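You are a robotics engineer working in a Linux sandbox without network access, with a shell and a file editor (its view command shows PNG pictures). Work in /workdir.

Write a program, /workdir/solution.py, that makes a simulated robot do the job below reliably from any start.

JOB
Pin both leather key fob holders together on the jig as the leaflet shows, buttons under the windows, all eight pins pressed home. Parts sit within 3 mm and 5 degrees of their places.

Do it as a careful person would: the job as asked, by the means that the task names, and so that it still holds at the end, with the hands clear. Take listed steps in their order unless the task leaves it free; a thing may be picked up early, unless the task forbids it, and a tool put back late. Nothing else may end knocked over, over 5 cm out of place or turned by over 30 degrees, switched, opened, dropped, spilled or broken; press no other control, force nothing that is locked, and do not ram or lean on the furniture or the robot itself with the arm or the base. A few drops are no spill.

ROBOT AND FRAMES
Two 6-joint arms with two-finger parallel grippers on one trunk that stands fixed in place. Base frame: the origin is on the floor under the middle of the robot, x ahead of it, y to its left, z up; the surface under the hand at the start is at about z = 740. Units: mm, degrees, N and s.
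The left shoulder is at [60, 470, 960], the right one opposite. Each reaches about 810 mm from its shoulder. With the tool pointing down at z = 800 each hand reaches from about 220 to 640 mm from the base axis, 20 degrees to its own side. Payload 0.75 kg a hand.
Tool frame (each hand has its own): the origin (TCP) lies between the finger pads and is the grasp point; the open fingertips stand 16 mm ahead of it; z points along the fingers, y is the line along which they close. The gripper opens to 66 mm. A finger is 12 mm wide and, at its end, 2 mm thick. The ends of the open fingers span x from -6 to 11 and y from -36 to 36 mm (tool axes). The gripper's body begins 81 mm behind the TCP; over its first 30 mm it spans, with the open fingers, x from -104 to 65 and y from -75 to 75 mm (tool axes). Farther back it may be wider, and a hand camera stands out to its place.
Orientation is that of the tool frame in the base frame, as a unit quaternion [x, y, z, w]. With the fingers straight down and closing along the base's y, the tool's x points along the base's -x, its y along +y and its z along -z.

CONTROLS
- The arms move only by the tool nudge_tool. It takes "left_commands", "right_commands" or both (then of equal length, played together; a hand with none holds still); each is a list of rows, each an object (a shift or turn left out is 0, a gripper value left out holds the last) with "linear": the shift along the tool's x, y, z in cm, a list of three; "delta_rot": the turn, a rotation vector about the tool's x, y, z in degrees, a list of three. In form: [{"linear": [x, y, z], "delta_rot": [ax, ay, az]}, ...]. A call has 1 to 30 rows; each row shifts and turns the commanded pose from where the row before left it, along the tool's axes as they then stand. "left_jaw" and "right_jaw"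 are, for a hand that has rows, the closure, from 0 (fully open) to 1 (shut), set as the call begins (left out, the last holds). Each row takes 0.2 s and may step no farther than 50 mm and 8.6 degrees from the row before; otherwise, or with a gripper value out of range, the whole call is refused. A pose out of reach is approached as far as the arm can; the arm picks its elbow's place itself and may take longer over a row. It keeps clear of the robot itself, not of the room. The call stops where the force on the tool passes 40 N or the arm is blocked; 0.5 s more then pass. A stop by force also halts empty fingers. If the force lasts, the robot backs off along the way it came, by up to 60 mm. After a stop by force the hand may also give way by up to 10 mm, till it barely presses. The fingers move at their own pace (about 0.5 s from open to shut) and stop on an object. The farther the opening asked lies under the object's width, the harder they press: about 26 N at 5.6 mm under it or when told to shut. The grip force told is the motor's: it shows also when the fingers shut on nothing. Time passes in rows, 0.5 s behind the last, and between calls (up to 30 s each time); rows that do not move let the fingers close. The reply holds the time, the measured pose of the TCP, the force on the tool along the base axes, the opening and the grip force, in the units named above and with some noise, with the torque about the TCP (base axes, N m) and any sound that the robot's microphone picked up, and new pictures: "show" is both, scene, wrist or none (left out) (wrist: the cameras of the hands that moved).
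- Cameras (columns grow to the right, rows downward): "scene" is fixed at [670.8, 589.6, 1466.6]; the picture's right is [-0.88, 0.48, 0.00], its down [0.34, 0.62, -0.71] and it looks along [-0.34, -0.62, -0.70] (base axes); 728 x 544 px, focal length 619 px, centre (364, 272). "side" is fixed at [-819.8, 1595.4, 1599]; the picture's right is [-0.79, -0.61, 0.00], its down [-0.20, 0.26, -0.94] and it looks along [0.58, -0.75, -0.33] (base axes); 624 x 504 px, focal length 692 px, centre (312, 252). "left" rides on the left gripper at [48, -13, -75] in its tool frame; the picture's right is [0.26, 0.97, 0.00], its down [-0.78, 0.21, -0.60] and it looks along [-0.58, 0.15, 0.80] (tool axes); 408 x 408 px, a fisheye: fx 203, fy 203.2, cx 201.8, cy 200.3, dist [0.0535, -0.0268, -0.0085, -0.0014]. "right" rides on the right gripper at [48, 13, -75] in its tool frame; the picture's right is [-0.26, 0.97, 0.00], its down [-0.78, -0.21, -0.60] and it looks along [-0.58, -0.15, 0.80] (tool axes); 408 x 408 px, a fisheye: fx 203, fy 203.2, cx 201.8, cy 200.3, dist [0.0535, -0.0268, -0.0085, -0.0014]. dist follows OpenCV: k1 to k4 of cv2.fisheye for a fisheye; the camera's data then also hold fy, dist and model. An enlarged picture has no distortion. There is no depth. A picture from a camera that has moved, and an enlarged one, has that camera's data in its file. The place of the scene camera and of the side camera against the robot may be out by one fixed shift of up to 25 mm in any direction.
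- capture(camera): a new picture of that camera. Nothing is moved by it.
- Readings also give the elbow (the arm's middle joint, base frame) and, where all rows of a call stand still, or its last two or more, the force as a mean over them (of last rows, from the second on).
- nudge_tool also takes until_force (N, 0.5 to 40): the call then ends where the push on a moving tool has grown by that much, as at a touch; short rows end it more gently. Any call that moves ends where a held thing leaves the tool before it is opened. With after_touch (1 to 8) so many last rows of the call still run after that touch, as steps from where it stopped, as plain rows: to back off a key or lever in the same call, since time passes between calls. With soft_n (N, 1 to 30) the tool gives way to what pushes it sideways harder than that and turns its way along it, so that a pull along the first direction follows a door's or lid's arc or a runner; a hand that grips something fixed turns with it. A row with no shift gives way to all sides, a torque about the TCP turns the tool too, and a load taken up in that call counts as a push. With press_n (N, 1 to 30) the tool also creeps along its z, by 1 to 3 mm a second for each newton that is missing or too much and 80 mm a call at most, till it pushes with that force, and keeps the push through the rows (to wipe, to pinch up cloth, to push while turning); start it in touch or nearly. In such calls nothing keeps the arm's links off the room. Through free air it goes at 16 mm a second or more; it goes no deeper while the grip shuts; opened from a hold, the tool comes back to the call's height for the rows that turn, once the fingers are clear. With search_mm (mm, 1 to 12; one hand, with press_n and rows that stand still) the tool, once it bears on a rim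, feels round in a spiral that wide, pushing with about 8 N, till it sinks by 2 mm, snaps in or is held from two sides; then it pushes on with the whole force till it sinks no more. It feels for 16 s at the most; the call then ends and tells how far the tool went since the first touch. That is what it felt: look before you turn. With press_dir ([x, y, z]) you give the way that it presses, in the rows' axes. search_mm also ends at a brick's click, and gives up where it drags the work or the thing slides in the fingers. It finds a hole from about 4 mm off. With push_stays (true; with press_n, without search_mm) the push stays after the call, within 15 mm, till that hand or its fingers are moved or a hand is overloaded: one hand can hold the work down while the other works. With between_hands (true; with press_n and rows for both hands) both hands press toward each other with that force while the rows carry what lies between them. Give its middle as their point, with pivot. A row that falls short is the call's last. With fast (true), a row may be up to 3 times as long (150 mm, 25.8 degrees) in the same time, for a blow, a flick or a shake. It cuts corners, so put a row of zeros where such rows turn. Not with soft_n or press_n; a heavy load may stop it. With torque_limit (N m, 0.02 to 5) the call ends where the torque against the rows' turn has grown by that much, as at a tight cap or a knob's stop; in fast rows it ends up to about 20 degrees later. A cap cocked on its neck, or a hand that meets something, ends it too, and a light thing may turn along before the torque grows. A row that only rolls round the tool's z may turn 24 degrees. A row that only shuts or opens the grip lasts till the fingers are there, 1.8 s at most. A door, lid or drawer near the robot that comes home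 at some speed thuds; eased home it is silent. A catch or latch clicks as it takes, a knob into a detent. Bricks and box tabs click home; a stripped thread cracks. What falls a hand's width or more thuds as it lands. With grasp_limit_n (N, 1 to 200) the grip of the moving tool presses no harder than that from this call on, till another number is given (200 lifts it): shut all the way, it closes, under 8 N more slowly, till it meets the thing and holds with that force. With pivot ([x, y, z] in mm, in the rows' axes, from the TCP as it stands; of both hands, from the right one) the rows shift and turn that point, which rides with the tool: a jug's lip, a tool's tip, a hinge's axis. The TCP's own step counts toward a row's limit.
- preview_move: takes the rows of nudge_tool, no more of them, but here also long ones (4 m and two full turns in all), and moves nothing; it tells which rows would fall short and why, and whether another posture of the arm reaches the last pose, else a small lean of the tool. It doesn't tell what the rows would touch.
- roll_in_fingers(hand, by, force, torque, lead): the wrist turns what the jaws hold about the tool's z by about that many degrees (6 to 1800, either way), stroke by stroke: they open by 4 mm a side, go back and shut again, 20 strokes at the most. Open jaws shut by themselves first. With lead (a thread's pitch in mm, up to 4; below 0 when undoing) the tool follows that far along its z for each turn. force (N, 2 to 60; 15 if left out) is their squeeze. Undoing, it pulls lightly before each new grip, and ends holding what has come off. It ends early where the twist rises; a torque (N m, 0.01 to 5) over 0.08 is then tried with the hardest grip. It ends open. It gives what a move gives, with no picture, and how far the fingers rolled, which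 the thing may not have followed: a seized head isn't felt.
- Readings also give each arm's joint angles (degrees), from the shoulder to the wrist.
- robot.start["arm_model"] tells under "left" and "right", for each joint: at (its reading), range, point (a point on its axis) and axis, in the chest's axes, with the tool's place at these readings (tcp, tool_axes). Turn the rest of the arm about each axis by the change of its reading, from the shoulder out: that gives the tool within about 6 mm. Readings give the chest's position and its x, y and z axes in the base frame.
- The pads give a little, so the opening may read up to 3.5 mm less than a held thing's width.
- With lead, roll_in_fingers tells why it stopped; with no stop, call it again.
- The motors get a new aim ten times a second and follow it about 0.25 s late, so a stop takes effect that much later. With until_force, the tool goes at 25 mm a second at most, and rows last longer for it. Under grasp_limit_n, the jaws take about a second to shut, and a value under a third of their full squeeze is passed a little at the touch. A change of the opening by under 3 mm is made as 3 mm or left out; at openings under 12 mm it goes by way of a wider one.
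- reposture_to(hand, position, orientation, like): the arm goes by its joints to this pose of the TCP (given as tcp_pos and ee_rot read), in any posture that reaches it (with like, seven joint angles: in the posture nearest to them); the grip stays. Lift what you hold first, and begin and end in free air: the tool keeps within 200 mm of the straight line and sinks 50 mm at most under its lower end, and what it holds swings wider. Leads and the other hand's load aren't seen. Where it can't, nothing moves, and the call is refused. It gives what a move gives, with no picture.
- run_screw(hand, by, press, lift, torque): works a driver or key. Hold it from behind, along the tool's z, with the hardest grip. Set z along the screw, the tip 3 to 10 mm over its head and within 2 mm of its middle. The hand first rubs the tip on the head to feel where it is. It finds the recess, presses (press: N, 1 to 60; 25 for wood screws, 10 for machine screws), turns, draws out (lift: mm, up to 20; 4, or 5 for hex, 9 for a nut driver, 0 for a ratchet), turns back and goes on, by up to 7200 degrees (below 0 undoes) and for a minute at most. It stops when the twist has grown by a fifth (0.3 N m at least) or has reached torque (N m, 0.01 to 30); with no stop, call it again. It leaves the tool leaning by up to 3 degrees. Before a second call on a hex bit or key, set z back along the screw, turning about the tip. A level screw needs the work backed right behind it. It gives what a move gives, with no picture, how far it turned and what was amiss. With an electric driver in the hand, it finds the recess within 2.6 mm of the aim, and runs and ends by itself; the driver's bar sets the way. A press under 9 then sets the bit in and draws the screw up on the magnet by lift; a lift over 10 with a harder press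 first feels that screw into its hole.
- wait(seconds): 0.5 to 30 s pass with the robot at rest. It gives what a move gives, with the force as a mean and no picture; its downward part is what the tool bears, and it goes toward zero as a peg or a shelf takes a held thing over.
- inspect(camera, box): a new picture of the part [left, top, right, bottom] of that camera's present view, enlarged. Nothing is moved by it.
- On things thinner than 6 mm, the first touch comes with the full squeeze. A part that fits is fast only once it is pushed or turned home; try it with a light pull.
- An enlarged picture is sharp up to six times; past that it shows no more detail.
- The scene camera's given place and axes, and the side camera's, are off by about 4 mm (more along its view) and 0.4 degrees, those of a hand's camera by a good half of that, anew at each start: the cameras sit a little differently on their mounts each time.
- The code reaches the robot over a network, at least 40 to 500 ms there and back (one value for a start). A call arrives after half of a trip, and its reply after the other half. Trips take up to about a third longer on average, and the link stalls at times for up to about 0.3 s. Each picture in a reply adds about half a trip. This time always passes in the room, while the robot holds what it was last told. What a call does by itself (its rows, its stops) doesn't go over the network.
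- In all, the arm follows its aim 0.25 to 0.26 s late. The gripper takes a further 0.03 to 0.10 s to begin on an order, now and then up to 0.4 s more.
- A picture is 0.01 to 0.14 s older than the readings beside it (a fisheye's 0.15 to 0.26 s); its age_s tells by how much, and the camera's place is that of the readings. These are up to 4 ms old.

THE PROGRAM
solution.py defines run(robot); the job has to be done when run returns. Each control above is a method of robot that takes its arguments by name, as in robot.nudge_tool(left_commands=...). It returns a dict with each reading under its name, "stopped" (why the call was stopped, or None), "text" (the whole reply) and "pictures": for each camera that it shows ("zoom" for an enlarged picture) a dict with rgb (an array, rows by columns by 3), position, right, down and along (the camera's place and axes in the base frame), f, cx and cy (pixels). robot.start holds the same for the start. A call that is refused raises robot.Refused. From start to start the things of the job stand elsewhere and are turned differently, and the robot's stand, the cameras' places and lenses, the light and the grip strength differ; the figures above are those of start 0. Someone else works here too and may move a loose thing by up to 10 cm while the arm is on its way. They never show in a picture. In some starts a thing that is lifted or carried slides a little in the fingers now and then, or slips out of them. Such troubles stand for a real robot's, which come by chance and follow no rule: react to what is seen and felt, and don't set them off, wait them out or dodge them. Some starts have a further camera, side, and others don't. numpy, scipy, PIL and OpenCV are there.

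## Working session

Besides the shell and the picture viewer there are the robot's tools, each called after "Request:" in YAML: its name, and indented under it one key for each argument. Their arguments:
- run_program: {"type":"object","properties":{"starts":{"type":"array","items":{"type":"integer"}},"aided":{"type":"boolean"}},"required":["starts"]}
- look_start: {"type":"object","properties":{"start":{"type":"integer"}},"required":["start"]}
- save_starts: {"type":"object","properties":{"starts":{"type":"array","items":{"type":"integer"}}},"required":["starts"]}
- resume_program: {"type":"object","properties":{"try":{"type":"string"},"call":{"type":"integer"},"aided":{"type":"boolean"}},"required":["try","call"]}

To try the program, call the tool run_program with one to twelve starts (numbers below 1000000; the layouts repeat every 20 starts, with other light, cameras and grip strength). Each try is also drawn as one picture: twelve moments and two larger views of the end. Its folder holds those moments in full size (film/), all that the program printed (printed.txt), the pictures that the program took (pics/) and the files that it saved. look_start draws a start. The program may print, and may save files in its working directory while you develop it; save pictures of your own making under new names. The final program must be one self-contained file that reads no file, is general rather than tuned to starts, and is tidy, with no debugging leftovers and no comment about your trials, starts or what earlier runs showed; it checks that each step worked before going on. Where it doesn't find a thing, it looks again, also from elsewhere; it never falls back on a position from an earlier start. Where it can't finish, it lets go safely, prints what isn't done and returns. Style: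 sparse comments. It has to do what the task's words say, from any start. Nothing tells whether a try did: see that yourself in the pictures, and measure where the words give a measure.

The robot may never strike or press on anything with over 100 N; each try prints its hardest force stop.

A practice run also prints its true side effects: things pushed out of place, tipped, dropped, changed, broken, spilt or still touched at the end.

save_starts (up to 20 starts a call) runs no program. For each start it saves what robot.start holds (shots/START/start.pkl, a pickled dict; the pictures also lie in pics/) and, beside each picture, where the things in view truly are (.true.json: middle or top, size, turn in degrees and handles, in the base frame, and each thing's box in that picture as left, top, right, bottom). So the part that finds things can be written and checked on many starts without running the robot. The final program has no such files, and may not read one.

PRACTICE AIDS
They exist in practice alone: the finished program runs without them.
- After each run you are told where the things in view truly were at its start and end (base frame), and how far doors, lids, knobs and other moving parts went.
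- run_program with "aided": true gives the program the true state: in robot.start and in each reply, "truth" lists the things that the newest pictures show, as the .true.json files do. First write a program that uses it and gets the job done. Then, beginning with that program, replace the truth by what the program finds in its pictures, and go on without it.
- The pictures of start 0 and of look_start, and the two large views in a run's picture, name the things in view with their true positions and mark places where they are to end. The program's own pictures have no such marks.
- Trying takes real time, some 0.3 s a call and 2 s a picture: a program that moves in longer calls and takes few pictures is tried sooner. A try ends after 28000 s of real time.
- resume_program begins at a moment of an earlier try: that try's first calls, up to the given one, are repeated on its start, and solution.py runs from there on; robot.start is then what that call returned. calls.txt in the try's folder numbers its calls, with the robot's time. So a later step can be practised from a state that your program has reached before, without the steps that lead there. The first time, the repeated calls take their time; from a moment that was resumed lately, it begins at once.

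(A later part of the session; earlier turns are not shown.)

View /tmp/a.png

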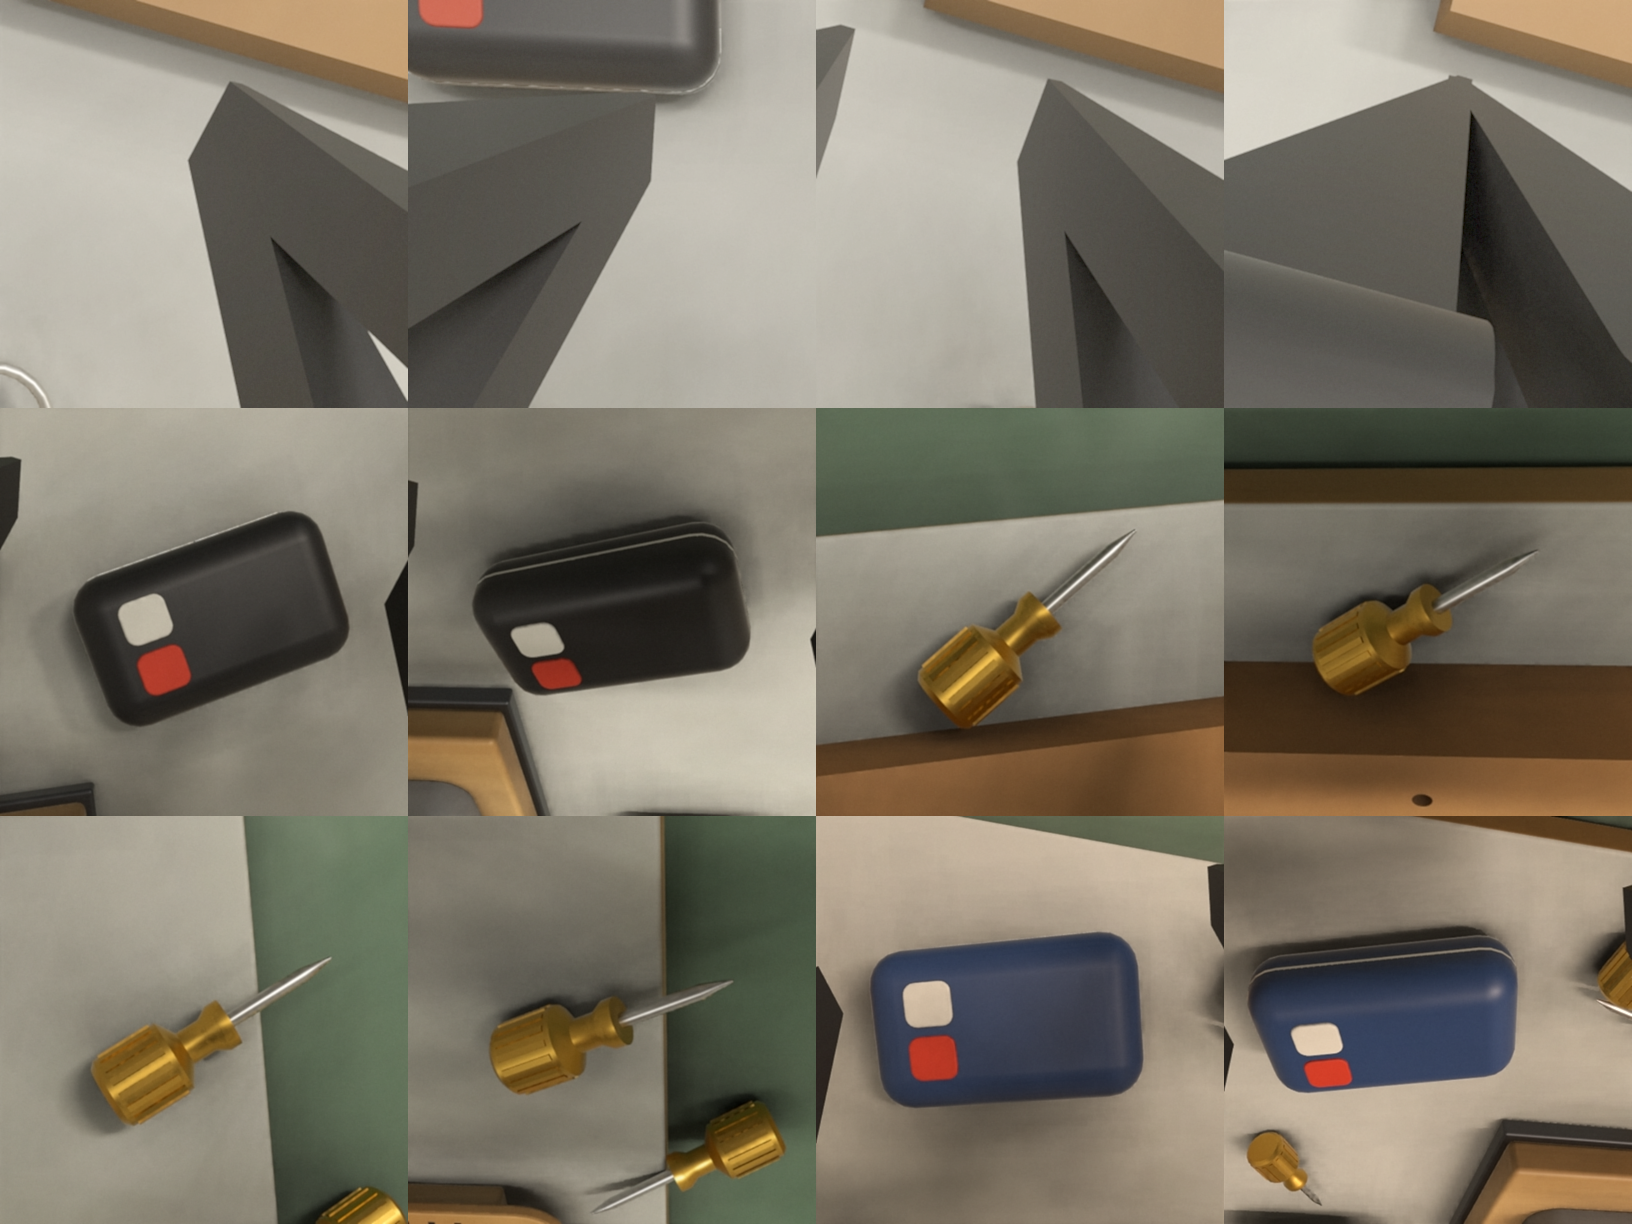

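```bash
cd /workdir; ls -la . src dev runs; cat src/a_geom.py
```

```text
.:
total 40
drwxr-xr-x  8 agent agent 4096 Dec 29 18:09 .
drwxr-xr-x 22 root  root  4096 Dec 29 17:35 ..
drwxr-xr-x  2 agent agent 4096 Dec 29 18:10 dev
drwxr-xr-x  2 agent agent 4096 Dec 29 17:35 pics
drwxr-xr-x  9 agent agent 4096 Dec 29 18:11 runs
drwxr-xr-x 22 agent agent 4096 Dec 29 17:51 shots
-rw-r--r--  1 agent agent 6579 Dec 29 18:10 solution.py
drwxr-xr-x  2 agent agent 4096 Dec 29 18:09 src
drwxr-xr-x  3 agent agent 4096 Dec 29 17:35 start0

dev:
total 48
drwxr-xr-x 2 agent agent 4096 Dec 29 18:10 .
drwxr-xr-x 8 agent agent 4096 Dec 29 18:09 ..
-rw-r--r-- 1 agent agent 3388 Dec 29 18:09 ba.py
-rw-r--r-- 1 agent agent 1838 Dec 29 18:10 base.py
-rw-r--r-- 1 agent agent  961 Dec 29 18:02 cam.py
-rw-r--r-- 1 agent agent  586 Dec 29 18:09 dbg.py
-rw-r--r-- 1 agent agent 1888 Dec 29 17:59 kin.py
-rw-r--r-- 1 agent agent 5664 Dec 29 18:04 lib0.py
-rw-r--r-- 1 agent agent  610 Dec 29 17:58 mont.py
-rw-r--r-- 1 agent agent  972 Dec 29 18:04 ortho.txt
-rw-r--r-- 1 agent agent  391 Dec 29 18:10 scene0.py

runs:
total 36
drwxr-xr-x 9 agent agent 4096 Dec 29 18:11 .
drwxr-xr-x 8 agent agent 4096 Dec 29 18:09 ..
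drwxr-xr-x 4 agent agent 4096 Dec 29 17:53 002_start5
drwxr-xr-x 4 agent agent 4096 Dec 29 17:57 003_start0
drwxr-xr-x 4 agent agent 4096 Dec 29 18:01 004_start0
drwxr-xr-x 4 agent agent 4096 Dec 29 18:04 005_start0
drwxr-xr-x 4 agent agent 4096 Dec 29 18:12 006_start19
drwxr-xr-x 4 agent agent 4096 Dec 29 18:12 006_start4
drwxr-xr-x 4 agent agent 4096 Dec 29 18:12 006_start8

src:
total 32
drwxr-xr-x 2 agent agent  4096 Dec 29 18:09 .
drwxr-xr-x 8 agent agent  4096 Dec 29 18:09 ..
-rw-r--r-- 1 agent agent  3185 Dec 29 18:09 a_geom.py
-rw-r--r-- 1 agent agent  6769 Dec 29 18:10 b_model.py
-rw-r--r-- 1 agent agent 11699 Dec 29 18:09 c_vision.py
"""Pins two leather key fob holders together on their jig.

Millimetres and degrees throughout. The arms' readings are only a first guess: every grasp and
every placing is steered by fitting a 3D model of the kit to the hand cameras' pictures.
"""
import math

import cv2
import numpy as np
from scipy.spatial import ConvexHull
from scipy.spatial.transform import Rotation

UP = np.array([0.0, 0.0, 1.0])


# ---------------------------------------------------------------- geometry

def unit(v):
    v = np.asarray(v, float)
    return v / (np.linalg.norm(v, axis=-1, keepdims=True) + 1e-12)


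def turn(v):
    return cv2.Rodrigues(np.radians(np.asarray(v, float)))[0]


def turn_of(R):
    return np.degrees(Rotation.from_matrix(R).as_rotvec())


def rot_y(a):
    c, s = math.cos(math.radians(a)), math.sin(math.radians(a))
    return np.array([[c, 0, s], [0, 1, 0], [-s, 0, c]])


def rot_z(a):
    c, s = math.cos(math.radians(a)), math.sin(math.radians(a))
    return np.array([[c, -s, 0], [s, c, 0], [0, 0, 1]])


def pose(p=(0, 0, 0), R=None):
    M = np.eye(4)
    M[:3, 3] = p
    if R is not None:
        M[:3, :3] = R
    return M


def inv(M):
    return pose(-M[:3, :3].T @ M[:3, 3], M[:3, :3].T)


def apply(M, X):
    return np.asarray(X, float) @ M[:3, :3].T + M[:3, 3]


def shifted(M, d):
    return pose(M[:3, 3] + d, M[:3, :3])


def twist(x, centre):
    """The motion that turns by x[3:] about centre and shifts by x[:3]."""
    R = turn(x[3:])
    return pose(centre + x[:3] - R @ centre, R)


def gap_between(A, B):
    """Shift and turn that lead from pose A to pose B, in base axes."""
    return np.r_[B[:3, 3] - A[:3, 3], turn_of(B[:3, :3] @ A[:3, :3].T)]


def yaw_of(M):
    return math.degrees(math.atan2(M[1, 0], M[0, 0]))


def lean_of(M):
    return math.degrees(math.acos(np.clip(M[2, 2], -1, 1)))


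def wrap(a):
    return (a + 180) % 360 - 180


def frame_along(z):
    z = unit(z)
    x = unit(np.cross(UP, z)) if abs(z[2]) < 0.99 else unit(np.cross([0, 1, 0], z))
    return np.column_stack([x, np.cross(z, x), z])


def outline(a, b, r, z, centre=(0, 0), n=6):
    """A rounded rectangle of half sizes a and b, anticlockwise."""
    pts = []
    for k, (sx, sy) in enumerate(((1, 1), (-1, 1), (-1, -1), (1, -1))):
        for t in (np.linspace(0, 90, n + 1) if r > 0 else [45]):
            t = math.radians(t + 90 * k)
            pts.append([centre[0] + sx * (a - r) + r * math.cos(t), centre[1] + sy * (b - r) + r * math.sin(t), z])
    pts = np.array(pts)
    return pts[np.linalg.norm(pts - np.roll(pts, 1, 0), axis=1) > 1e-6]


def ring(r, z, centre=(0, 0), n=24):
    t = np.arange(n) * 2 * np.pi / n
    return np.column_stack([centre[0] + r * np.cos(t), centre[1] + r * np.sin(t), np.full(n, float(z))])


def along_loop(loop, step):
    """Evenly spaced points on a closed line, and its direction at each."""
    seg = np.roll(loop, -1, 0) - loop
    length = np.linalg.norm(seg, axis=1)
    ends = np.r_[0, np.cumsum(length)]
    n = max(8, int(round(ends[-1] / step)))
    s = (np.arange(n) + 0.5) * ends[-1] / n
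    i = np.searchsorted(ends, s) - 1
    return loop[i] + seg[i] * ((s - ends[i]) / length[i])[:, None], unit(seg[i])
```

```bash
cd /workdir; cat src/b_model.py; cat src/c_vision.py
```

```text
# ---------------------------------------------------------------- the kit's shapes

# Colours as a share of the board's.
COLOURS = {
    "board": (1, 1, 1), "table": (.5, .6, .52), "wood": (.78, .6, .42), "ply": (.7, .55, .35),
    "nest": (.7, .72, .77), "label": (.33, .4, .55), "tan": (1, .76, .49), "green": (.28, .41, .31),
    "brown": (.6, .42, .33), "rack": (.97, .72, .48), "black": (.2, .2, .2), "blue": (.26, .33, .5),
    "red": (1.15, .4, .3), "white": (1.25, 1.25, 1.25), "brass": (.8, .6, .24), "steel": (.85, .85, .85),
    "finger": (.15, .15, .15)}
LOG_COLOUR = {name: np.log(c) for name, c in COLOURS.items()}

TABLE_Z, BOARD_Z, NEST_Z, NEST_Y = 740.0, 752.0, 784.0, 56.0
BOARD_X, BOARD_Y = (-165.0, 115.0), 380.0
HOLES = [(x, y) for x in (36.5, -36.5) for y in (21.5, -21.5)]
FLANGE, WELT = 2.5, 5.0
PIN_HEAD, PIN_TIP = 14.0, -20.5


def planes_of(points):
    eq = ConvexHull(points).equations
    eq = eq[np.unique(np.round(eq, 3) + 0.0, axis=0, return_index=True)[1]]
    return eq[:, :3], -eq[:, 3]


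def prism(a, b, r, z0, z1, centre=(0, 0)):
    return np.vstack([outline(a, b, r, z0, centre, 3), outline(a, b, r, z1, centre, 3)])


class Solid:
    """A convex piece, perhaps with a convex pocket. A smooth one is seen by its silhouette."""

    def __init__(self, points, colour, pocket=None, smooth=False):
        self.points, self.colour, self.smooth = np.array(points, float), colour, smooth
        self.normals, self.offsets = planes_of(self.points)
        self.pocket = None if pocket is None else planes_of(pocket)
        self.centre = (self.points.min(0) + self.points.max(0)) / 2
        self.radius = np.linalg.norm(self.points - self.centre, axis=1).max()

    def hit(self, origin, rays):
        """Distance along each ray to this solid (inf for a miss) and the normal there."""
        near, far, face, _ = clip_rays(self.normals, self.offsets, origin, rays)
        normal = self.normals[face]
        if self.pocket is not None:
            p_near, p_far, _, p_face = clip_rays(*self.pocket, origin, rays)
            inside = (p_near < near) & (p_far > near)
            near = np.where(inside, p_far, near)
            normal = np.where(inside[:, None], -self.pocket[0][p_face], normal)
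        return np.where((near < far) & (near > 0), near, np.inf), normal


def clip_rays(normals, offsets, origin, rays):
    slope = rays @ normals.T
    slope[np.abs(slope) < 1e-9] = 1e-9
    t = (offsets - normals @ origin) / slope
    entering, leaving = np.where(slope < 0, t, -np.inf), np.where(slope > 0, t, np.inf)
    i, j, rows = entering.argmax(1), leaving.argmin(1), np.arange(len(rays))
    return entering[rows, i], leaving[rows, j], i, j


class Shape:
    """Solids, and the lines on them that show as edges. A line with an ink encloses a flat mark."""

    def __init__(self):
        self.solids, self.lines = [], []

    def add(self, solid):
        self.solids.append(solid)
        return self

    def line(self, loop, ink=None, step=1.0):
        points, directions = along_loop(loop, step)
        self.lines.append((points, directions, ink, np.linalg.norm(np.ptp(loop, axis=0))))
        return self

    def block(self, a, b, r, z0, z1, colour, centre=(0, 0), pocket=None, foot=True, step=1.0):
        cut = None if pocket is None else prism(*pocket[:3], pocket[3], z1 + 1, centre)
        self.add(Solid(prism(a, b, r, z0, z1, centre), colour, cut))
        self.line(outline(a, b, r, z1, centre), step=step)
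        if foot:
            self.line(outline(a, b, r, z0, centre), step=step)
        if pocket is not None:
            self.line(outline(*pocket[:3], z1, centre), step=step)
        return self

    def holes(self, places, z, colour, r=1.6):
        for place in places:
            self.line(ring(r, z, place), LOG_COLOUR[colour] - 0.8, 0.5)
        return self


def board_shape():
    middle, half = sum(BOARD_X) / 2, (BOARD_X[1] - BOARD_X[0]) / 2
    s = Shape().add(Solid(prism(700, 900, 0, TABLE_Z - 20, TABLE_Z), "table"))
    s.block(half, BOARD_Y, 0, BOARD_Z - 0.3, BOARD_Z, "board", (middle, 0), foot=False, step=3)
    return s.add(Solid(prism(half, BOARD_Y, 0, TABLE_Z, BOARD_Z - 0.3, (middle, 0)), "ply"))


def rack_shape():
    s = Shape().block(12, 74, 0, 0, 21.2, "rack", foot=False, step=2)
    return s.holes([(0, y) for y in (-57, -19, 19, 57)], 21.2, "rack", 1.7)


def jig_shape():
    """Its origin lies between the nests, level with their tops."""
    s = Shape().block(60, 100, 0, -32, -28, "black", (-6, 0), step=2)
    s.add(Solid(np.vstack([prism(59, 98, 0, -28, -15.5, (-6, 0)), outline(57.5, 96.5, 0, -14, (-6, 0))]),
                "wood", smooth=True))
    s.line(outline(5.1, 18.2, 0, -13.5, (-56, 0)), LOG_COLOUR["label"])
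    for y in (NEST_Y, -NEST_Y):
        s.block(44, 29, 10, -14, 0, "nest", (0, y), (32.8, 21.3, 8, -5))
        s.holes([(hx, y + hy) for hx, hy in HOLES], 0, "nest", 1.5)
    return s


def plain_shape(colour):
    s = Shape().block(44, 29, 10, 0, FLANGE, colour, pocket=(29.7, 18.2, 7, -2))
    s.add(Solid(prism(32.25, 20.75, 8, -4.5, 0), colour, prism(29.7, 18.2, 7, -2, 1)))
    return s.holes(HOLES, FLANGE, colour)


def welt_shape():
    s = Shape().block(44, 29, 10, 0, WELT, "brown", pocket=(29.7, 18.2, 7, -1))
    return s.block(8, 7, 3, 0, WELT, "brown", (-48, 0)).holes(HOLES, WELT, "brown")


def window_shape(colour):
    s = Shape().block(44, 29, 10, 0, FLANGE, colour).holes(HOLES, FLANGE, colour)
    dome = np.vstack([prism(32.25, 20.75, 8, FLANGE, 10), outline(30.25, 18.75, 7, 12, n=3)])
    s.add(Solid(dome, colour, prism(8.1, 13, 4, 0, 13, (14.8, 0))))
    return s.line(outline(8.1, 13, 4, 11.7, (14.8, 0)))


def remote_shape(colour):
    body = [outline(29 - 6 * (1 - math.cos(t)), 17.5 - 6 * (1 - math.cos(t)), 9 - 6 * (1 - math.cos(t)),
                    side * (3.5 + 6 * math.sin(t)), n=4)
            for side in (1, -1) for t in np.radians([0, 22.5, 45, 67.5, 90])]
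    s = Shape().add(Solid(np.vstack(body), colour, smooth=True))
    for y, ink in ((5.7, "red"), (-5.7, "white")):
        s.line(outline(5, 4.6, 2, 9.6, (17, y)), LOG_COLOUR[ink], 0.7)
    return s


def pin_shape():
    s = Shape()
    for colour, profile in (("brass", [(5, 20.5), (6, 19.5), (6, 8.5), (5, 7.5)]),
                            ("brass", [(2.7, 7.5), (2.7, 3)]),
                            ("brass", [(2.7, 3), (4, 0.5), (4, -0.5)]),
                            ("steel", [(1.2, -0.5), (1.2, -16), (0.2, PIN_TIP)])):
        s.add(Solid(np.vstack([ring(r, z, n=20) for r, z in profile]), colour, smooth=True))
    return s


class Body:
    def __init__(self, name, shape, place):
        self.name, self.shape, self.pose = name, shape, place

    @property
    def at(self):
        return self.pose[:3, 3]


# ---------------------------------------------------------------- fitting the model to pictures

class View:
    """A picture with its lens, and the camera's pose as read and as it is now believed to be."""

    def __init__(self, picture):
        self.rgb = np.asarray(picture["rgb"]).astype(np.float32)
        self.size = np.array(self.rgb.shape[1::-1])
        self.focal = np.array([picture["f"], picture.get("fy", picture["f"])], float)
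        self.centre = np.array([picture["cx"], picture["cy"]], float)
        self.dist = picture["dist"] if picture.get("model") == "fisheye" else None
        u, _, vt = np.linalg.svd(np.column_stack([picture["right"], picture["down"], picture["along"]]))
        self.read = pose(picture["position"], u @ vt)
        self.pose = self.read.copy()

    def bend(self, angle):
        k, a2 = self.dist, angle * angle
        return angle * (1 + a2 * (k[0] + a2 * (k[1] + a2 * (k[2] + a2 * k[3]))))

    def project(self, X):
        """Pixels of points in the base frame, and whether each is in the picture."""
        X = (np.asarray(X, float) - self.pose[:3, 3]) @ self.pose[:3, :3]
        side = np.hypot(X[..., 0], X[..., 1]) + 1e-9
        angle = np.arctan2(side, X[..., 2])
        capped = np.minimum(angle, 1.3)
        radius = np.tan(capped) if self.dist is None else self.bend(capped)
        uv = X[..., :2] * (radius / side)[..., None] * self.focal + self.centre
        return uv, (angle < 1.08) & np.all((uv > 3) & (uv < self.size - 3), axis=-1)

    def rays(self, uv):
        """Unit rays through pixels, in the base frame."""
        xy = (np.asarray(uv, float) - self.centre) / self.focal
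        radius = np.linalg.norm(xy, axis=-1) + 1e-9
        if self.dist is None:
            angle = np.arctan(radius)
        else:
            table = np.linspace(0, 1.3, 400)
            angle = np.interp(radius, self.bend(table), table)
        d = np.concatenate([xy * (np.sin(angle) / radius)[..., None], np.cos(angle)[..., None]], axis=-1)
        return d @ self.pose[:3, :3].T

    def on_plane(self, uv, z):
        d = self.rays(uv)
        return self.pose[:3, 3] + d * ((z - self.pose[2, 3]) / np.minimum(d[..., 2], -1e-3))[..., None]

    def sample(self, uv):
        uv = (uv - 0.5).astype(np.float32)
        return cv2.remap(self.rgb, uv[..., 0], uv[..., 1], cv2.INTER_LINEAR, borderMode=cv2.BORDER_REPLICATE)


def cast(bodies, origin, rays):
    """What each ray meets first: distance, number of the body, expected log colour."""
    depth, owner, colour = np.full(len(rays), np.inf), np.full(len(rays), -1), np.zeros((len(rays), 3))
    for k, body in enumerate(bodies):
        R = body.pose[:3, :3]
        o, d = (origin - body.at) @ R, rays @ R
        for solid in body.shape.solids:
            to = solid.centre - o
            i = np.flatnonzero(to @ to - np.maximum(d @ to, 0) ** 2 < solid.radius ** 2)
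            if len(i):
                t, normal = solid.hit(o, d[i])
                first = t < depth[i]
                i = i[first]
                depth[i], owner[i] = t[first], k
                shade = 0.0 if solid.smooth else 0.4 * (np.clip(normal[first] @ R[2], 0, 1)[:, None] - 1)
                colour[i] = LOG_COLOUR[solid.colour] + shade
    return depth, owner, colour


def silhouette(solid, eye):
    local = (solid.points - eye) @ frame_along(solid.centre - eye)
    flat = (1000 * local[:, :2] / np.maximum(local[:, 2:], 1)).astype(np.float32)
    return along_loop(solid.points[cv2.convexHull(flat, returnPoints=False)[:, 0]], 0.6)


TONE = np.array([[1 / 3, 1 / 3, 1 / 3], [1, -1, 0], [0, 1, -1]]) / np.array([[0.25], [0.1], [0.1]])


class Edges:
    """Visible edge points of some bodies in a view, each with a search line across it."""

    def __init__(self, view, bodies, scene, reach, spacing=5.0):
        self.view, eye = view, view.pose[:3, 3]
        X, D, ink, size, who, line = [], [], [], [], [], []
        for body in bodies:
            lines = body.shape.lines + [silhouette(s, apply(inv(body.pose), eye)) + (None, 99)
                                        for s in body.shape.solids if s.smooth]
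            for n, (points, directions, mark, extent) in enumerate(lines):
                X.append(apply(body.pose, points))
                D.append(directions @ body.pose[:3, :3].T)
                ink.append(np.broadcast_to(np.nan if mark is None else mark, (len(points), 3)))
                size.append(np.full(len(points), extent))
                who.append(np.full(len(points), scene.index(body)))
                line.append(np.full(len(points), n))
        X, D, ink, size, who, line = (np.concatenate(a) for a in (X, D, ink, size, who, line))
        uv, seen = view.project(X)
        marked = ~np.isnan(ink[:, 0])
        distance = np.linalg.norm(X - eye, axis=1)
        seen &= size * view.focal[0] / distance > 7
        run = np.cumsum(np.minimum(np.linalg.norm(np.diff(uv, axis=0, prepend=uv[:1]), axis=1)
                                   * np.where(marked, 2, 1), spacing) / spacing).astype(int)
        i = np.flatnonzero(seen & (np.diff(run, prepend=-1) > 0))
        X, D, ink, who, line, uv, marked, distance = (a[i] for a in (X, D, ink, who, line, uv, marked, distance))
        tangent = unit(view.project(X + 0.05 * D)[0] - uv)
        across = np.column_stack([tangent[:, 1], -tangent[:, 0]])
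        inward = view.project(X + 0.05 * np.cross(UP, D))[0] - uv
        across[marked & (np.sum(inward * across, 1) < 0)] *= -1
        n = len(X)
        depth, owner, colour = cast(scene, eye, view.rays(np.vstack([uv + 1.5 * across, uv - 1.5 * across])))
        depth, owner = depth.reshape(2, n), owner.reshape(2, n)
        step = np.where(marked[:, None], ink, colour[:n]) - colour[n:]
        slack = 1.5 + 6 * distance / view.focal[0]
        mine = (owner == who) & (np.abs(depth - distance) < np.where(marked, slack, slack + 5))
        keep = mine.any(0) & (depth.min(0) > distance - slack - np.where(marked, 0, 5)) & (owner.min(0) >= 0)
        keep &= np.linalg.norm(step @ TONE.T, axis=1) > 0.5
        self.X, self.uv, self.across, self.tangent = X[keep], uv[keep], across[keep], tangent[keep]
        self.who, self.line, self.marked = who[keep], line[keep], marked[keep]
        self.offsets = np.arange(-reach, reach + 1.0)
        if keep.any():
            self.measure(step[keep] @ TONE.T)

    def __len__(self):
        return len(self.X)

    def measure(self, expected):
        """How well each place on each search line matches the expected change of colour."""
        t = np.arange(self.offsets[0] - 2, self.offsets[-1] + 3)
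        line = self.uv[:, None] + t[None, :, None] * self.across[:, None]
        side = np.where(self.marked, 0.4, 1.2)[:, None, None] * self.tangent[:, None]
        rgb = sum(self.view.sample(line + k * side) for k in (-1, 0, 1)) / 3
        tone = np.log(rgb + 6) @ TONE.T
        change = tone[:, 4:] - tone[:, :-4]
        strength = np.linalg.norm(expected, axis=1)[:, None]
        agree = np.einsum("ntc,nc->nt", change, expected) / strength
        cosine = agree / (np.linalg.norm(change, axis=2) + 1e-6)
        self.score = np.clip(agree / np.maximum(0.6 * strength, 0.8), 0, 1) * np.clip(cosine, 0, 1) ** 2
        slope = np.linalg.norm(rgb[:, 2:] - rgb[:, :-2], axis=2)
        before, middle, after = slope[:, :-2], slope[:, 1:-1], slope[:, 2:]
        peak = (middle >= before) & (middle > after)
        self.places = self.offsets + np.where(peak, 0.5 * (before - after) / np.minimum(before - 2 * middle + after, -1e-6), 0)
        self.peaks = np.where(peak, self.score, 0)

    def jacobian(self, centre):
        """Pixels across the edge for each mm and degree that the points move about centre."""
        g = np.column_stack([np.sum((self.view.project(self.X + 0.05 * e)[0] - self.uv) * self.across, 1) / 0.05
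                             for e in np.eye(3)])
        return np.hstack([g, np.radians(np.cross(self.X - centre, g))])


def search(edges, J, spread, rng):
    """The motion, within the prior's spread, that lays most edge points on matching edges."""
    score, reach = np.vstack([e.score for e in edges]), int(edges[0].offsets[-1])
    pick = rng.permutation(len(J))[:450]
    score, A = score[pick].astype(np.float32), (J[pick] @ spread).astype(np.float32)
    rows = np.arange(len(A))[None]
    mean, root = np.zeros(spread.shape[1]), np.eye(spread.shape[1])
    for _ in range(9):
        width = float(np.clip(0.3 * np.sqrt(np.median(np.sum((A @ root) ** 2, 1))), 0.7, 6))
        field = cv2.GaussianBlur(cv2.dilate(score, np.ones((1, 2 * int(width) + 1))), (0, 1), width)
        field[:, [0, -1]] = field.mean(1, keepdims=True)
        z = mean + rng.standard_normal((700, len(mean))) @ root.T
        index = np.clip(np.rint(z.astype(np.float32) @ A.T), -reach, reach).astype(int) + reach
        merit = field[rows, index].mean(1) - 0.003 * np.sum(z * z, 1)
        best = z[np.argsort(-merit)[:35]]
        mean, root = best.mean(0), np.linalg.cholesky(1.3 * np.cov(best.T) + 1e-6 * np.eye(len(mean)))
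    return mean


class Fit:
    """Outcome of a fit: share of edge points matched, their number, and the pose's information."""

    def __init__(self, share=0.0, count=0, information=None, centre=None):
        self.share, self.count, self.centre = share, count, centre
        self.information = np.zeros((6, 6)) if information is None else information


def fit(views, bodies, scene, centre, spread, move, rounds=3):
    """Finds the motion of the bodies against the views; move(M) carries out each step of it.

    The columns of spread are one standard deviation of the motion (shift, turn about centre).
    """
    rng = np.random.default_rng(0)
    total, result = np.zeros(spread.shape[1]), Fit()
    for k in range(rounds):
        reach = 5
        if k < rounds - 1:
            probe = [Edges(v, bodies, scene, 1, 15) for v in views]
            wander = [np.linalg.norm(e.jacobian(centre) @ spread, axis=1) for e in probe if len(e)]
            if not wander:
                return Fit()
            reach = int(np.clip(2.5 * np.percentile(np.concatenate(wander), 80) / 4 ** k, 5, 90))
        edges = [e for e in (Edges(v, bodies, scene, reach) for v in views) if len(e)]
        if sum(map(len, edges)) < 8:
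            return Fit()
        J = np.vstack([e.jacobian(centre) for e in edges])
        places, peaks = np.vstack([e.places for e in edges]), np.vstack([e.peaks for e in edges])
        A, rows = J @ spread, np.arange(len(J))
        z = search(edges, J, spread / 4 ** k, rng) / 4 ** k if reach > 6 else np.zeros(len(total))
        for width in (3, 2.5, 2, 1.5, 1.2, 1, 1):
            miss = places - (A @ z)[:, None]
            liking = peaks / (1 + (miss / width) ** 2) ** 2
            j = liking.argmax(1)
            w = 0.3 * liking[rows, j]
            z = np.linalg.solve((A.T * w) @ A + np.eye(len(z)), (A.T * w) @ places[rows, j] - total)
        total += z
        move(twist(spread @ z, centre))
        matched = (np.abs(miss[rows, j]) < 1.5) & (peaks[rows, j] > 0.25)
        result = Fit(matched.mean(), int(matched.sum()), (J.T * w) @ J, centre)
    return result


def spread_of(shift, angle):
    return np.diag(np.r_[np.broadcast_to(shift, 3), np.broadcast_to(angle, 3)].astype(float))


def fit_camera(views, bodies, scene, centre, spread, rounds=3):
    def move(M):
        for view in views:
            view.pose = inv(M) @ view.pose
    return fit(views, bodies, scene, centre, spread, move, rounds)


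def fit_body(views, body, scene, spread, rounds=3):
    def move(M):
        body.pose = M @ body.pose
    return fit(views, [body], scene, body.at.copy(), spread, move, rounds)
```

```bash
cd /workdir; cat dev/base.py dev/kin.py dev/cam.py dev/mont.py dev/dbg.py dev/scene0.py; cat solution.py | tail -80
```

```text
import numpy as np, pickle, math
from scipy.spatial.transform import Rotation as Rot
np.set_printoptions(precision=2,suppress=True,linewidth=200)
LOG=[]
def log(tag,r,**kw):
    d={k:v for k,v in r.items() if k!='text'}; d['tag']=tag; d.update(kw); d['text']=r.get('text'); LOG.append(d); return r
def dump(): pickle.dump(LOG,open('log.pkl','wb'))
def T(R,p):
    M=np.eye(4); M[:3,:3]=R; M[:3,3]=p; return M
def read(r,s): return T(Rot.from_quat(r[s+'_ee_rot']).as_matrix(),r[s+'_tcp_pos'])
def toolR(az,tilt,roll=0):
    return (Rot.from_euler('z',az,degrees=True)*Rot.from_euler('y',180-tilt,degrees=True)*Rot.from_euler('z',roll,degrees=True)).as_matrix()
def rows(A,B,step=25,ang=7,n=None):
    rv=Rot.from_matrix(A[:3,:3].T@B[:3,:3]).as_rotvec()
    if n is None: n=max(1,math.ceil(np.linalg.norm(B[:3,3]-A[:3,3])/step),math.ceil(np.degrees(np.linalg.norm(rv))/ang))
    out=[];R=A[:3,:3].copy(); d=(B[:3,3]-A[:3,3])/n
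    for i in range(n):
        out.append({'linear':list(map(float,R.T@d/10)),'delta_rot':list(map(float,np.degrees(rv/n)))})
        R=R@Rot.from_rotvec(rv/n).as_matrix()
    return out
def err(A,B):
    return B[:3,3]-A[:3,3], np.degrees(Rot.from_matrix(B[:3,:3]@A[:3,:3].T).as_rotvec())
class A:
    def __init__(s,robot,side):
        s.r=robot;s.s=side;s.cmd=read(robot.start,side)
    def go(s,B,tag='',hold=0,step=25,n=None,**kw):
        rs=rows(s.cmd,B,step=step,n=n)+[{}]*hold
        for i in range(0,len(rs),30):
            r=s.r.nudge_tool(**{s.s+'_commands':rs[i:i+30]},**kw)
        s.cmd=B.copy(); s.last=r
        log(tag,r,cmd=B.copy(),side=s.s)
        e=err(B,read(r,s.s))
        if 0: print(tag,r['t'],'cmd',B[:3,3],'err',e[0],e[1],'F',r[s.s+'_ft_force'],'gap',r[s.s+'_finger_gap'],r['stopped'])
        return r
    def by(s,d,**kw):
        B=s.cmd.copy();B[:3,3]+=d; return s.go(B,**kw)
class Kin:
    """Joint angles (deg, six of them) <-> tool pose."""
    def __init__(s, start, side):
        m=start['arm_model'][side]
        P=np.array(m['point'])+np.array(start['chest position'])*[0,0,1]
        s.sh=np.array([P[1][0],P[1][1],960.0]); s.sg=1.0 if m['axis'][0][2]>0 else -1.0
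        s.L1=np.linalg.norm(P[3]-P[1]); s.L2=np.linalg.norm(P[5]-P[3]); s.L3=np.linalg.norm(np.array(m['tcp'])-np.array(m['point'][5]))
        s.off=math.degrees(math.atan2(np.hypot(*(P[3]-P[1])[:2]),(P[3]-P[1])[2]))-m['at'][1]
        s.lim=np.array(m['range'])[[0,1,3,4,5,6]]
    def fk(s,q):
        Rz=lambda a:Rot.from_euler('z',a,degrees=True).as_matrix(); Ry=lambda a:Rot.from_euler('y',a,degrees=True).as_matrix()
        B=Rz(s.sg*q[0]); el=s.sh+B@Ry(q[1]+s.off)[:,2]*s.L1
        F=B@Ry(q[1]+q[2]); w=el+F[:,2]*s.L2
        R=F@Rz(s.sg*q[3])@Ry(q[4])@Rz(s.sg*q[5])
        return T(R,w+R[:,2]*s.L3)
    def ik(s,M,like=None):
        Rz=lambda a:Rot.from_euler('z',a,degrees=True).as_matrix(); Ry=lambda a:Rot.from_euler('y',a,degrees=True).as_matrix()
        w=M[:3,3]-M[:3,2]*s.L3-s.sh; d=np.linalg.norm(w)
        if d>s.L1+s.L2: return None
        az=math.degrees(math.atan2(w[1],w[0])); a=math.degrees(math.atan2(np.hypot(w[0],w[1]),w[2]))
        a1=a-math.degrees(math.acos((s.L1**2+d*d-s.L2**2)/(2*s.L1*d))); a2=a+math.degrees(math.acos((s.L2**2+d*d-s.L1**2)/(2*s.L2*d)))
        W=(Rz(az)@Ry(a2)).T@M[:3,:3]
        q5=math.degrees(math.acos(np.clip(W[2,2],-1,1))); q4=math.degrees(math.atan2(W[1,2],W[0,2])); q6=math.degrees(math.atan2(W[2,1],-W[2,0]))
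        wr=lambda a:(a+180)%360-180
        c=[np.array([s.sg*az,a1-s.off,a2-a1+s.off,s.sg*wr(q4+k*180),q5*(1-2*k),s.sg*wr(q6+k*180)]) for k in (0,1)]
        if like is None: return c[0]
        return min(c,key=lambda q:np.abs(q-like).sum())
def joints(r,s): return np.array(r[s+'_joint angles'])[[0,1,3,4,5,6]]
def camR(p): return np.array([p['right'],p['down'],p['along']],float).T
def campose(p): 
    U,_,V=np.linalg.svd(camR(p)); return T(U@V,p['position'])
def proj_c(p,X):
    X=np.asarray(X,float)
    if p.get('model')=='fisheye':
        r=np.hypot(X[...,0],X[...,1])+1e-9; th=np.arctan2(r,X[...,2]); k=p['dist']
        td=th*(1+k[0]*th**2+k[1]*th**4+k[2]*th**6+k[3]*th**8)
        return np.stack([p['f']*td*X[...,0]/r+p['cx'],p['fy']*td*X[...,1]/r+p['cy']],-1)
    return np.stack([p['f']*X[...,0]/X[...,2]+p['cx'],p.get('fy',p['f'])*X[...,1]/X[...,2]+p['cy']],-1)
def proj(p,X,C=None):
    C=campose(p) if C is None else C
    return proj_c(p,(np.asarray(X,float)-C[:3,3])@C[:3,:3])
def boxof(p,X,rad):
    X=np.asarray(X,float);C=campose(p)
    uv=proj(p,[X+C[:3,0]*rad,X-C[:3,0]*rad,X+C[:3,1]*rad,X-C[:3,1]*rad])
    h,w=p['rgb'].shape[:2]
    return [int(max(0,uv[:,0].min())),int(max(0,uv[:,1].min())),int(min(w,uv[:,0].max())),int(min(h,uv[:,1].max()))]
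import sys
from PIL import Image
def mont(files,out,cols=3,size=None):
    ims=[Image.open(f).convert('RGB') if isinstance(f,str) else Image.fromarray(f) for f in files]
    if size: ims=[i.resize((int(i.width*size/max(i.size)),int(i.height*size/max(i.size))),Image.LANCZOS) for i in ims]
    w=max(i.width for i in ims);h=max(i.height for i in ims)
    M=Image.new('RGB',(w*min(cols,len(ims)),h*((len(ims)+cols-1)//cols)))
    for j,i in enumerate(ims): M.paste(i,((j%cols)*w,(j//cols)*h))
    M.save(out)
if __name__=='__main__':
    mont(sys.argv[3:],'/tmp/a.png',int(sys.argv[1]),int(sys.argv[2]) or None)
import pickle, json, time, sys, glob, os
np.set_printoptions(precision=2,suppress=True,linewidth=200)
sys.path.insert(0,'/workdir/dev')
from mont import mont
def overlay(v,bodies,scene,scale=1,spacing=3):
    e=Edges(v,bodies,scene,3,spacing); im=cv2.resize(v.rgb.astype(np.uint8),None,fx=scale,fy=scale,interpolation=cv2.INTER_CUBIC)
    if len(e):
        ok=((e.peaks>0.25)&(np.abs(e.places)<1.5)).any(1)
        for p,o in zip(e.uv,ok): cv2.circle(im,(int(round((p[0]*scale-.5)*16)),int(round((p[1]*scale-.5)*16))),14,(0,255,255) if o else (255,0,0),-1,cv2.LINE_AA,4)
    return im
def scene0(O=np.array([470,-35,0.])):
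    B=lambda n,s,x,y,z:Body(n,s,pose(O+[x,y,z]))
    sc=[B('board',board_shape(),0,0,0),B('jig',jig_shape(),-9,0,NEST_Z)]
    for sg,c in((1,'tan'),(-1,'green')):
        sc+=[B('rack',rack_shape(),-120,sg*279,BOARD_Z),B('plain',plain_shape(c),35,sg*155,765),B('welt',welt_shape(),35,sg*243,759),B('window',window_shape(c),35,sg*331,759)]
    return sc
    """Joint angles (deg, six of them) <-> tool pose."""
    def __init__(s, start, side):
        m=start['arm_model'][side]
        P=np.array(m['point'])+np.array(start['chest position'])*[0,0,1]
        s.sh=np.array([P[1][0],P[1][1],960.0]); s.sg=1.0 if m['axis'][0][2]>0 else -1.0
        s.L1=np.linalg.norm(P[3]-P[1]); s.L2=np.linalg.norm(P[5]-P[3]); s.L3=np.linalg.norm(np.array(m['tcp'])-np.array(m['point'][5]))
        s.off=math.degrees(math.atan2(np.hypot(*(P[3]-P[1])[:2]),(P[3]-P[1])[2]))-m['at'][1]
        s.lim=np.array(m['range'])[[0,1,3,4,5,6]]
    def fk(s,q):
        Rz=lambda a:Rot.from_euler('z',a,degrees=True).as_matrix(); Ry=lambda a:Rot.from_euler('y',a,degrees=True).as_matrix()
        B=Rz(s.sg*q[0]); el=s.sh+B@Ry(q[1]+s.off)[:,2]*s.L1
        F=B@Ry(q[1]+q[2]); w=el+F[:,2]*s.L2
        R=F@Rz(s.sg*q[3])@Ry(q[4])@Rz(s.sg*q[5])
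        return T(R,w+R[:,2]*s.L3)
    def ik(s,M,like=None):
        Rz=lambda a:Rot.from_euler('z',a,degrees=True).as_matrix(); Ry=lambda a:Rot.from_euler('y',a,degrees=True).as_matrix()
        w=M[:3,3]-M[:3,2]*s.L3-s.sh; d=np.linalg.norm(w)
        if d>s.L1+s.L2: return None
        az=math.degrees(math.atan2(w[1],w[0])); a=math.degrees(math.atan2(np.hypot(w[0],w[1]),w[2]))
        a1=a-math.degrees(math.acos((s.L1**2+d*d-s.L2**2)/(2*s.L1*d))); a2=a+math.degrees(math.acos((s.L2**2+d*d-s.L1**2)/(2*s.L2*d)))
        W=(Rz(az)@Ry(a2)).T@M[:3,:3]
        q5=math.degrees(math.acos(np.clip(W[2,2],-1,1))); q4=math.degrees(math.atan2(W[1,2],W[0,2])); q6=math.degrees(math.atan2(W[2,1],-W[2,0]))
        wr=lambda a:(a+180)%360-180
        c=[np.array([s.sg*az,a1-s.off,a2-a1+s.off,s.sg*wr(q4+k*180),q5*(1-2*k),s.sg*wr(q6+k*180)]) for k in (0,1)]
        if like is None: return c[0]
        return min(c,key=lambda q:np.abs(q-like).sum())
def joints(r,s): return np.array(r[s+'_joint angles'])[[0,1,3,4,5,6]]
def camR(p): return np.array([p['right'],p['down'],p['along']],float).T
def campose(p): 
    U,_,V=np.linalg.svd(camR(p)); return T(U@V,p['position'])
def proj_c(p,X):
    X=np.asarray(X,float)
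    if p.get('model')=='fisheye':
        r=np.hypot(X[...,0],X[...,1])+1e-9; th=np.arctan2(r,X[...,2]); k=p['dist']
        td=th*(1+k[0]*th**2+k[1]*th**4+k[2]*th**6+k[3]*th**8)
        return np.stack([p['f']*td*X[...,0]/r+p['cx'],p['fy']*td*X[...,1]/r+p['cy']],-1)
    return np.stack([p['f']*X[...,0]/X[...,2]+p['cx'],p.get('fy',p['f'])*X[...,1]/X[...,2]+p['cy']],-1)
def proj(p,X,C=None):
    C=campose(p) if C is None else C
    return proj_c(p,(np.asarray(X,float)-C[:3,3])@C[:3,:3])
def boxof(p,X,rad):
    X=np.asarray(X,float);C=campose(p)
    uv=proj(p,[X+C[:3,0]*rad,X-C[:3,0]*rad,X+C[:3,1]*rad,X-C[:3,1]*rad])
    h,w=p['rgb'].shape[:2]
    return [int(max(0,uv[:,0].min())),int(max(0,uv[:,1].min())),int(min(w,uv[:,0].max())),int(min(h,uv[:,1].max()))]
def rep(robot,a,k,M,tag='rep'):
    q=k.ik(M)
    r=robot.reposture_to(hand=a.s,position=list(M[:3,3]),orientation=list(Rot.from_matrix(M[:3,:3]).as_quat()),like=list(np.insert(q,2,0)))
    a.cmd=M.copy(); log(tag,r,cmd=M.copy(),side=a.s); return r
def run(robot):
    L=A(robot,'left'); k=Kin(robot.start,'left'); Rr=A(robot,'right'); kr=Kin(robot.start,'right')
    th=robot.start['truth']
    for a,kk,s in ((L,k,1),(Rr,kr,-1)):
        rep(robot,a,kk,T(toolR(0,-30,0),[400,s*200-35,850]))
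        for jaw in (0,0.4,0.7,1):
            r=a.by([0,0,0],tag='g',hold=3,show='wrist',**{a.s+'_jaw':jaw})
            p=r['pictures'][a.s];M=read(r,a.s);g=r[a.s+'_finger_gap']
            for sg in (1,-1):
                log('finger',robot.inspect(camera=a.s,box=boxof(p,M[:3,3]+M[:3,:3]@[0,sg*g/2,5],20)),side=a.s,M=M,gap=g)
                if jaw==1:break
        a.by([0,0,0],tag='o',hold=3,**{a.s+'_jaw':0})
        n=0
        for t in th:
            c=np.array(t['centre'])
            if t['name'] in('stitching pin','car remote') and s*(c[1]+35)>0 and c[0]<480 and t['tilt'] in(0,90):
                if t['name']=='stitching pin':
                    n+=1
                    if n>2: continue
                for tilt in (-30,15):
                    M=T(toolR(-s*20,tilt,0),c+[0,0,0]); M[:3,3]+=(M[:3,:3]@[-48,s*13,75])/90*-45
                    M[2,3]=max(M[2,3],805)
                    if kk.ik(M) is None: continue
                    M2=M.copy();M2[2,3]+=50
                    try: rep(robot,a,kk,M2)
                    except robot.Refused as e: print(e);continue
                    r=a.go(M,'view',hold=2,show='wrist')
                    log('zoom',robot.inspect(camera=a.s,box=boxof(r['pictures'][a.s],c,32 if 'pin' in t['name'] else 45)),side=a.s,M=read(r,a.s),thing=t)
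                    a.go(M2,'up')
        rep(robot,a,kk,T(toolR(0,0),[330,s*450,1000]))
    dump()
```

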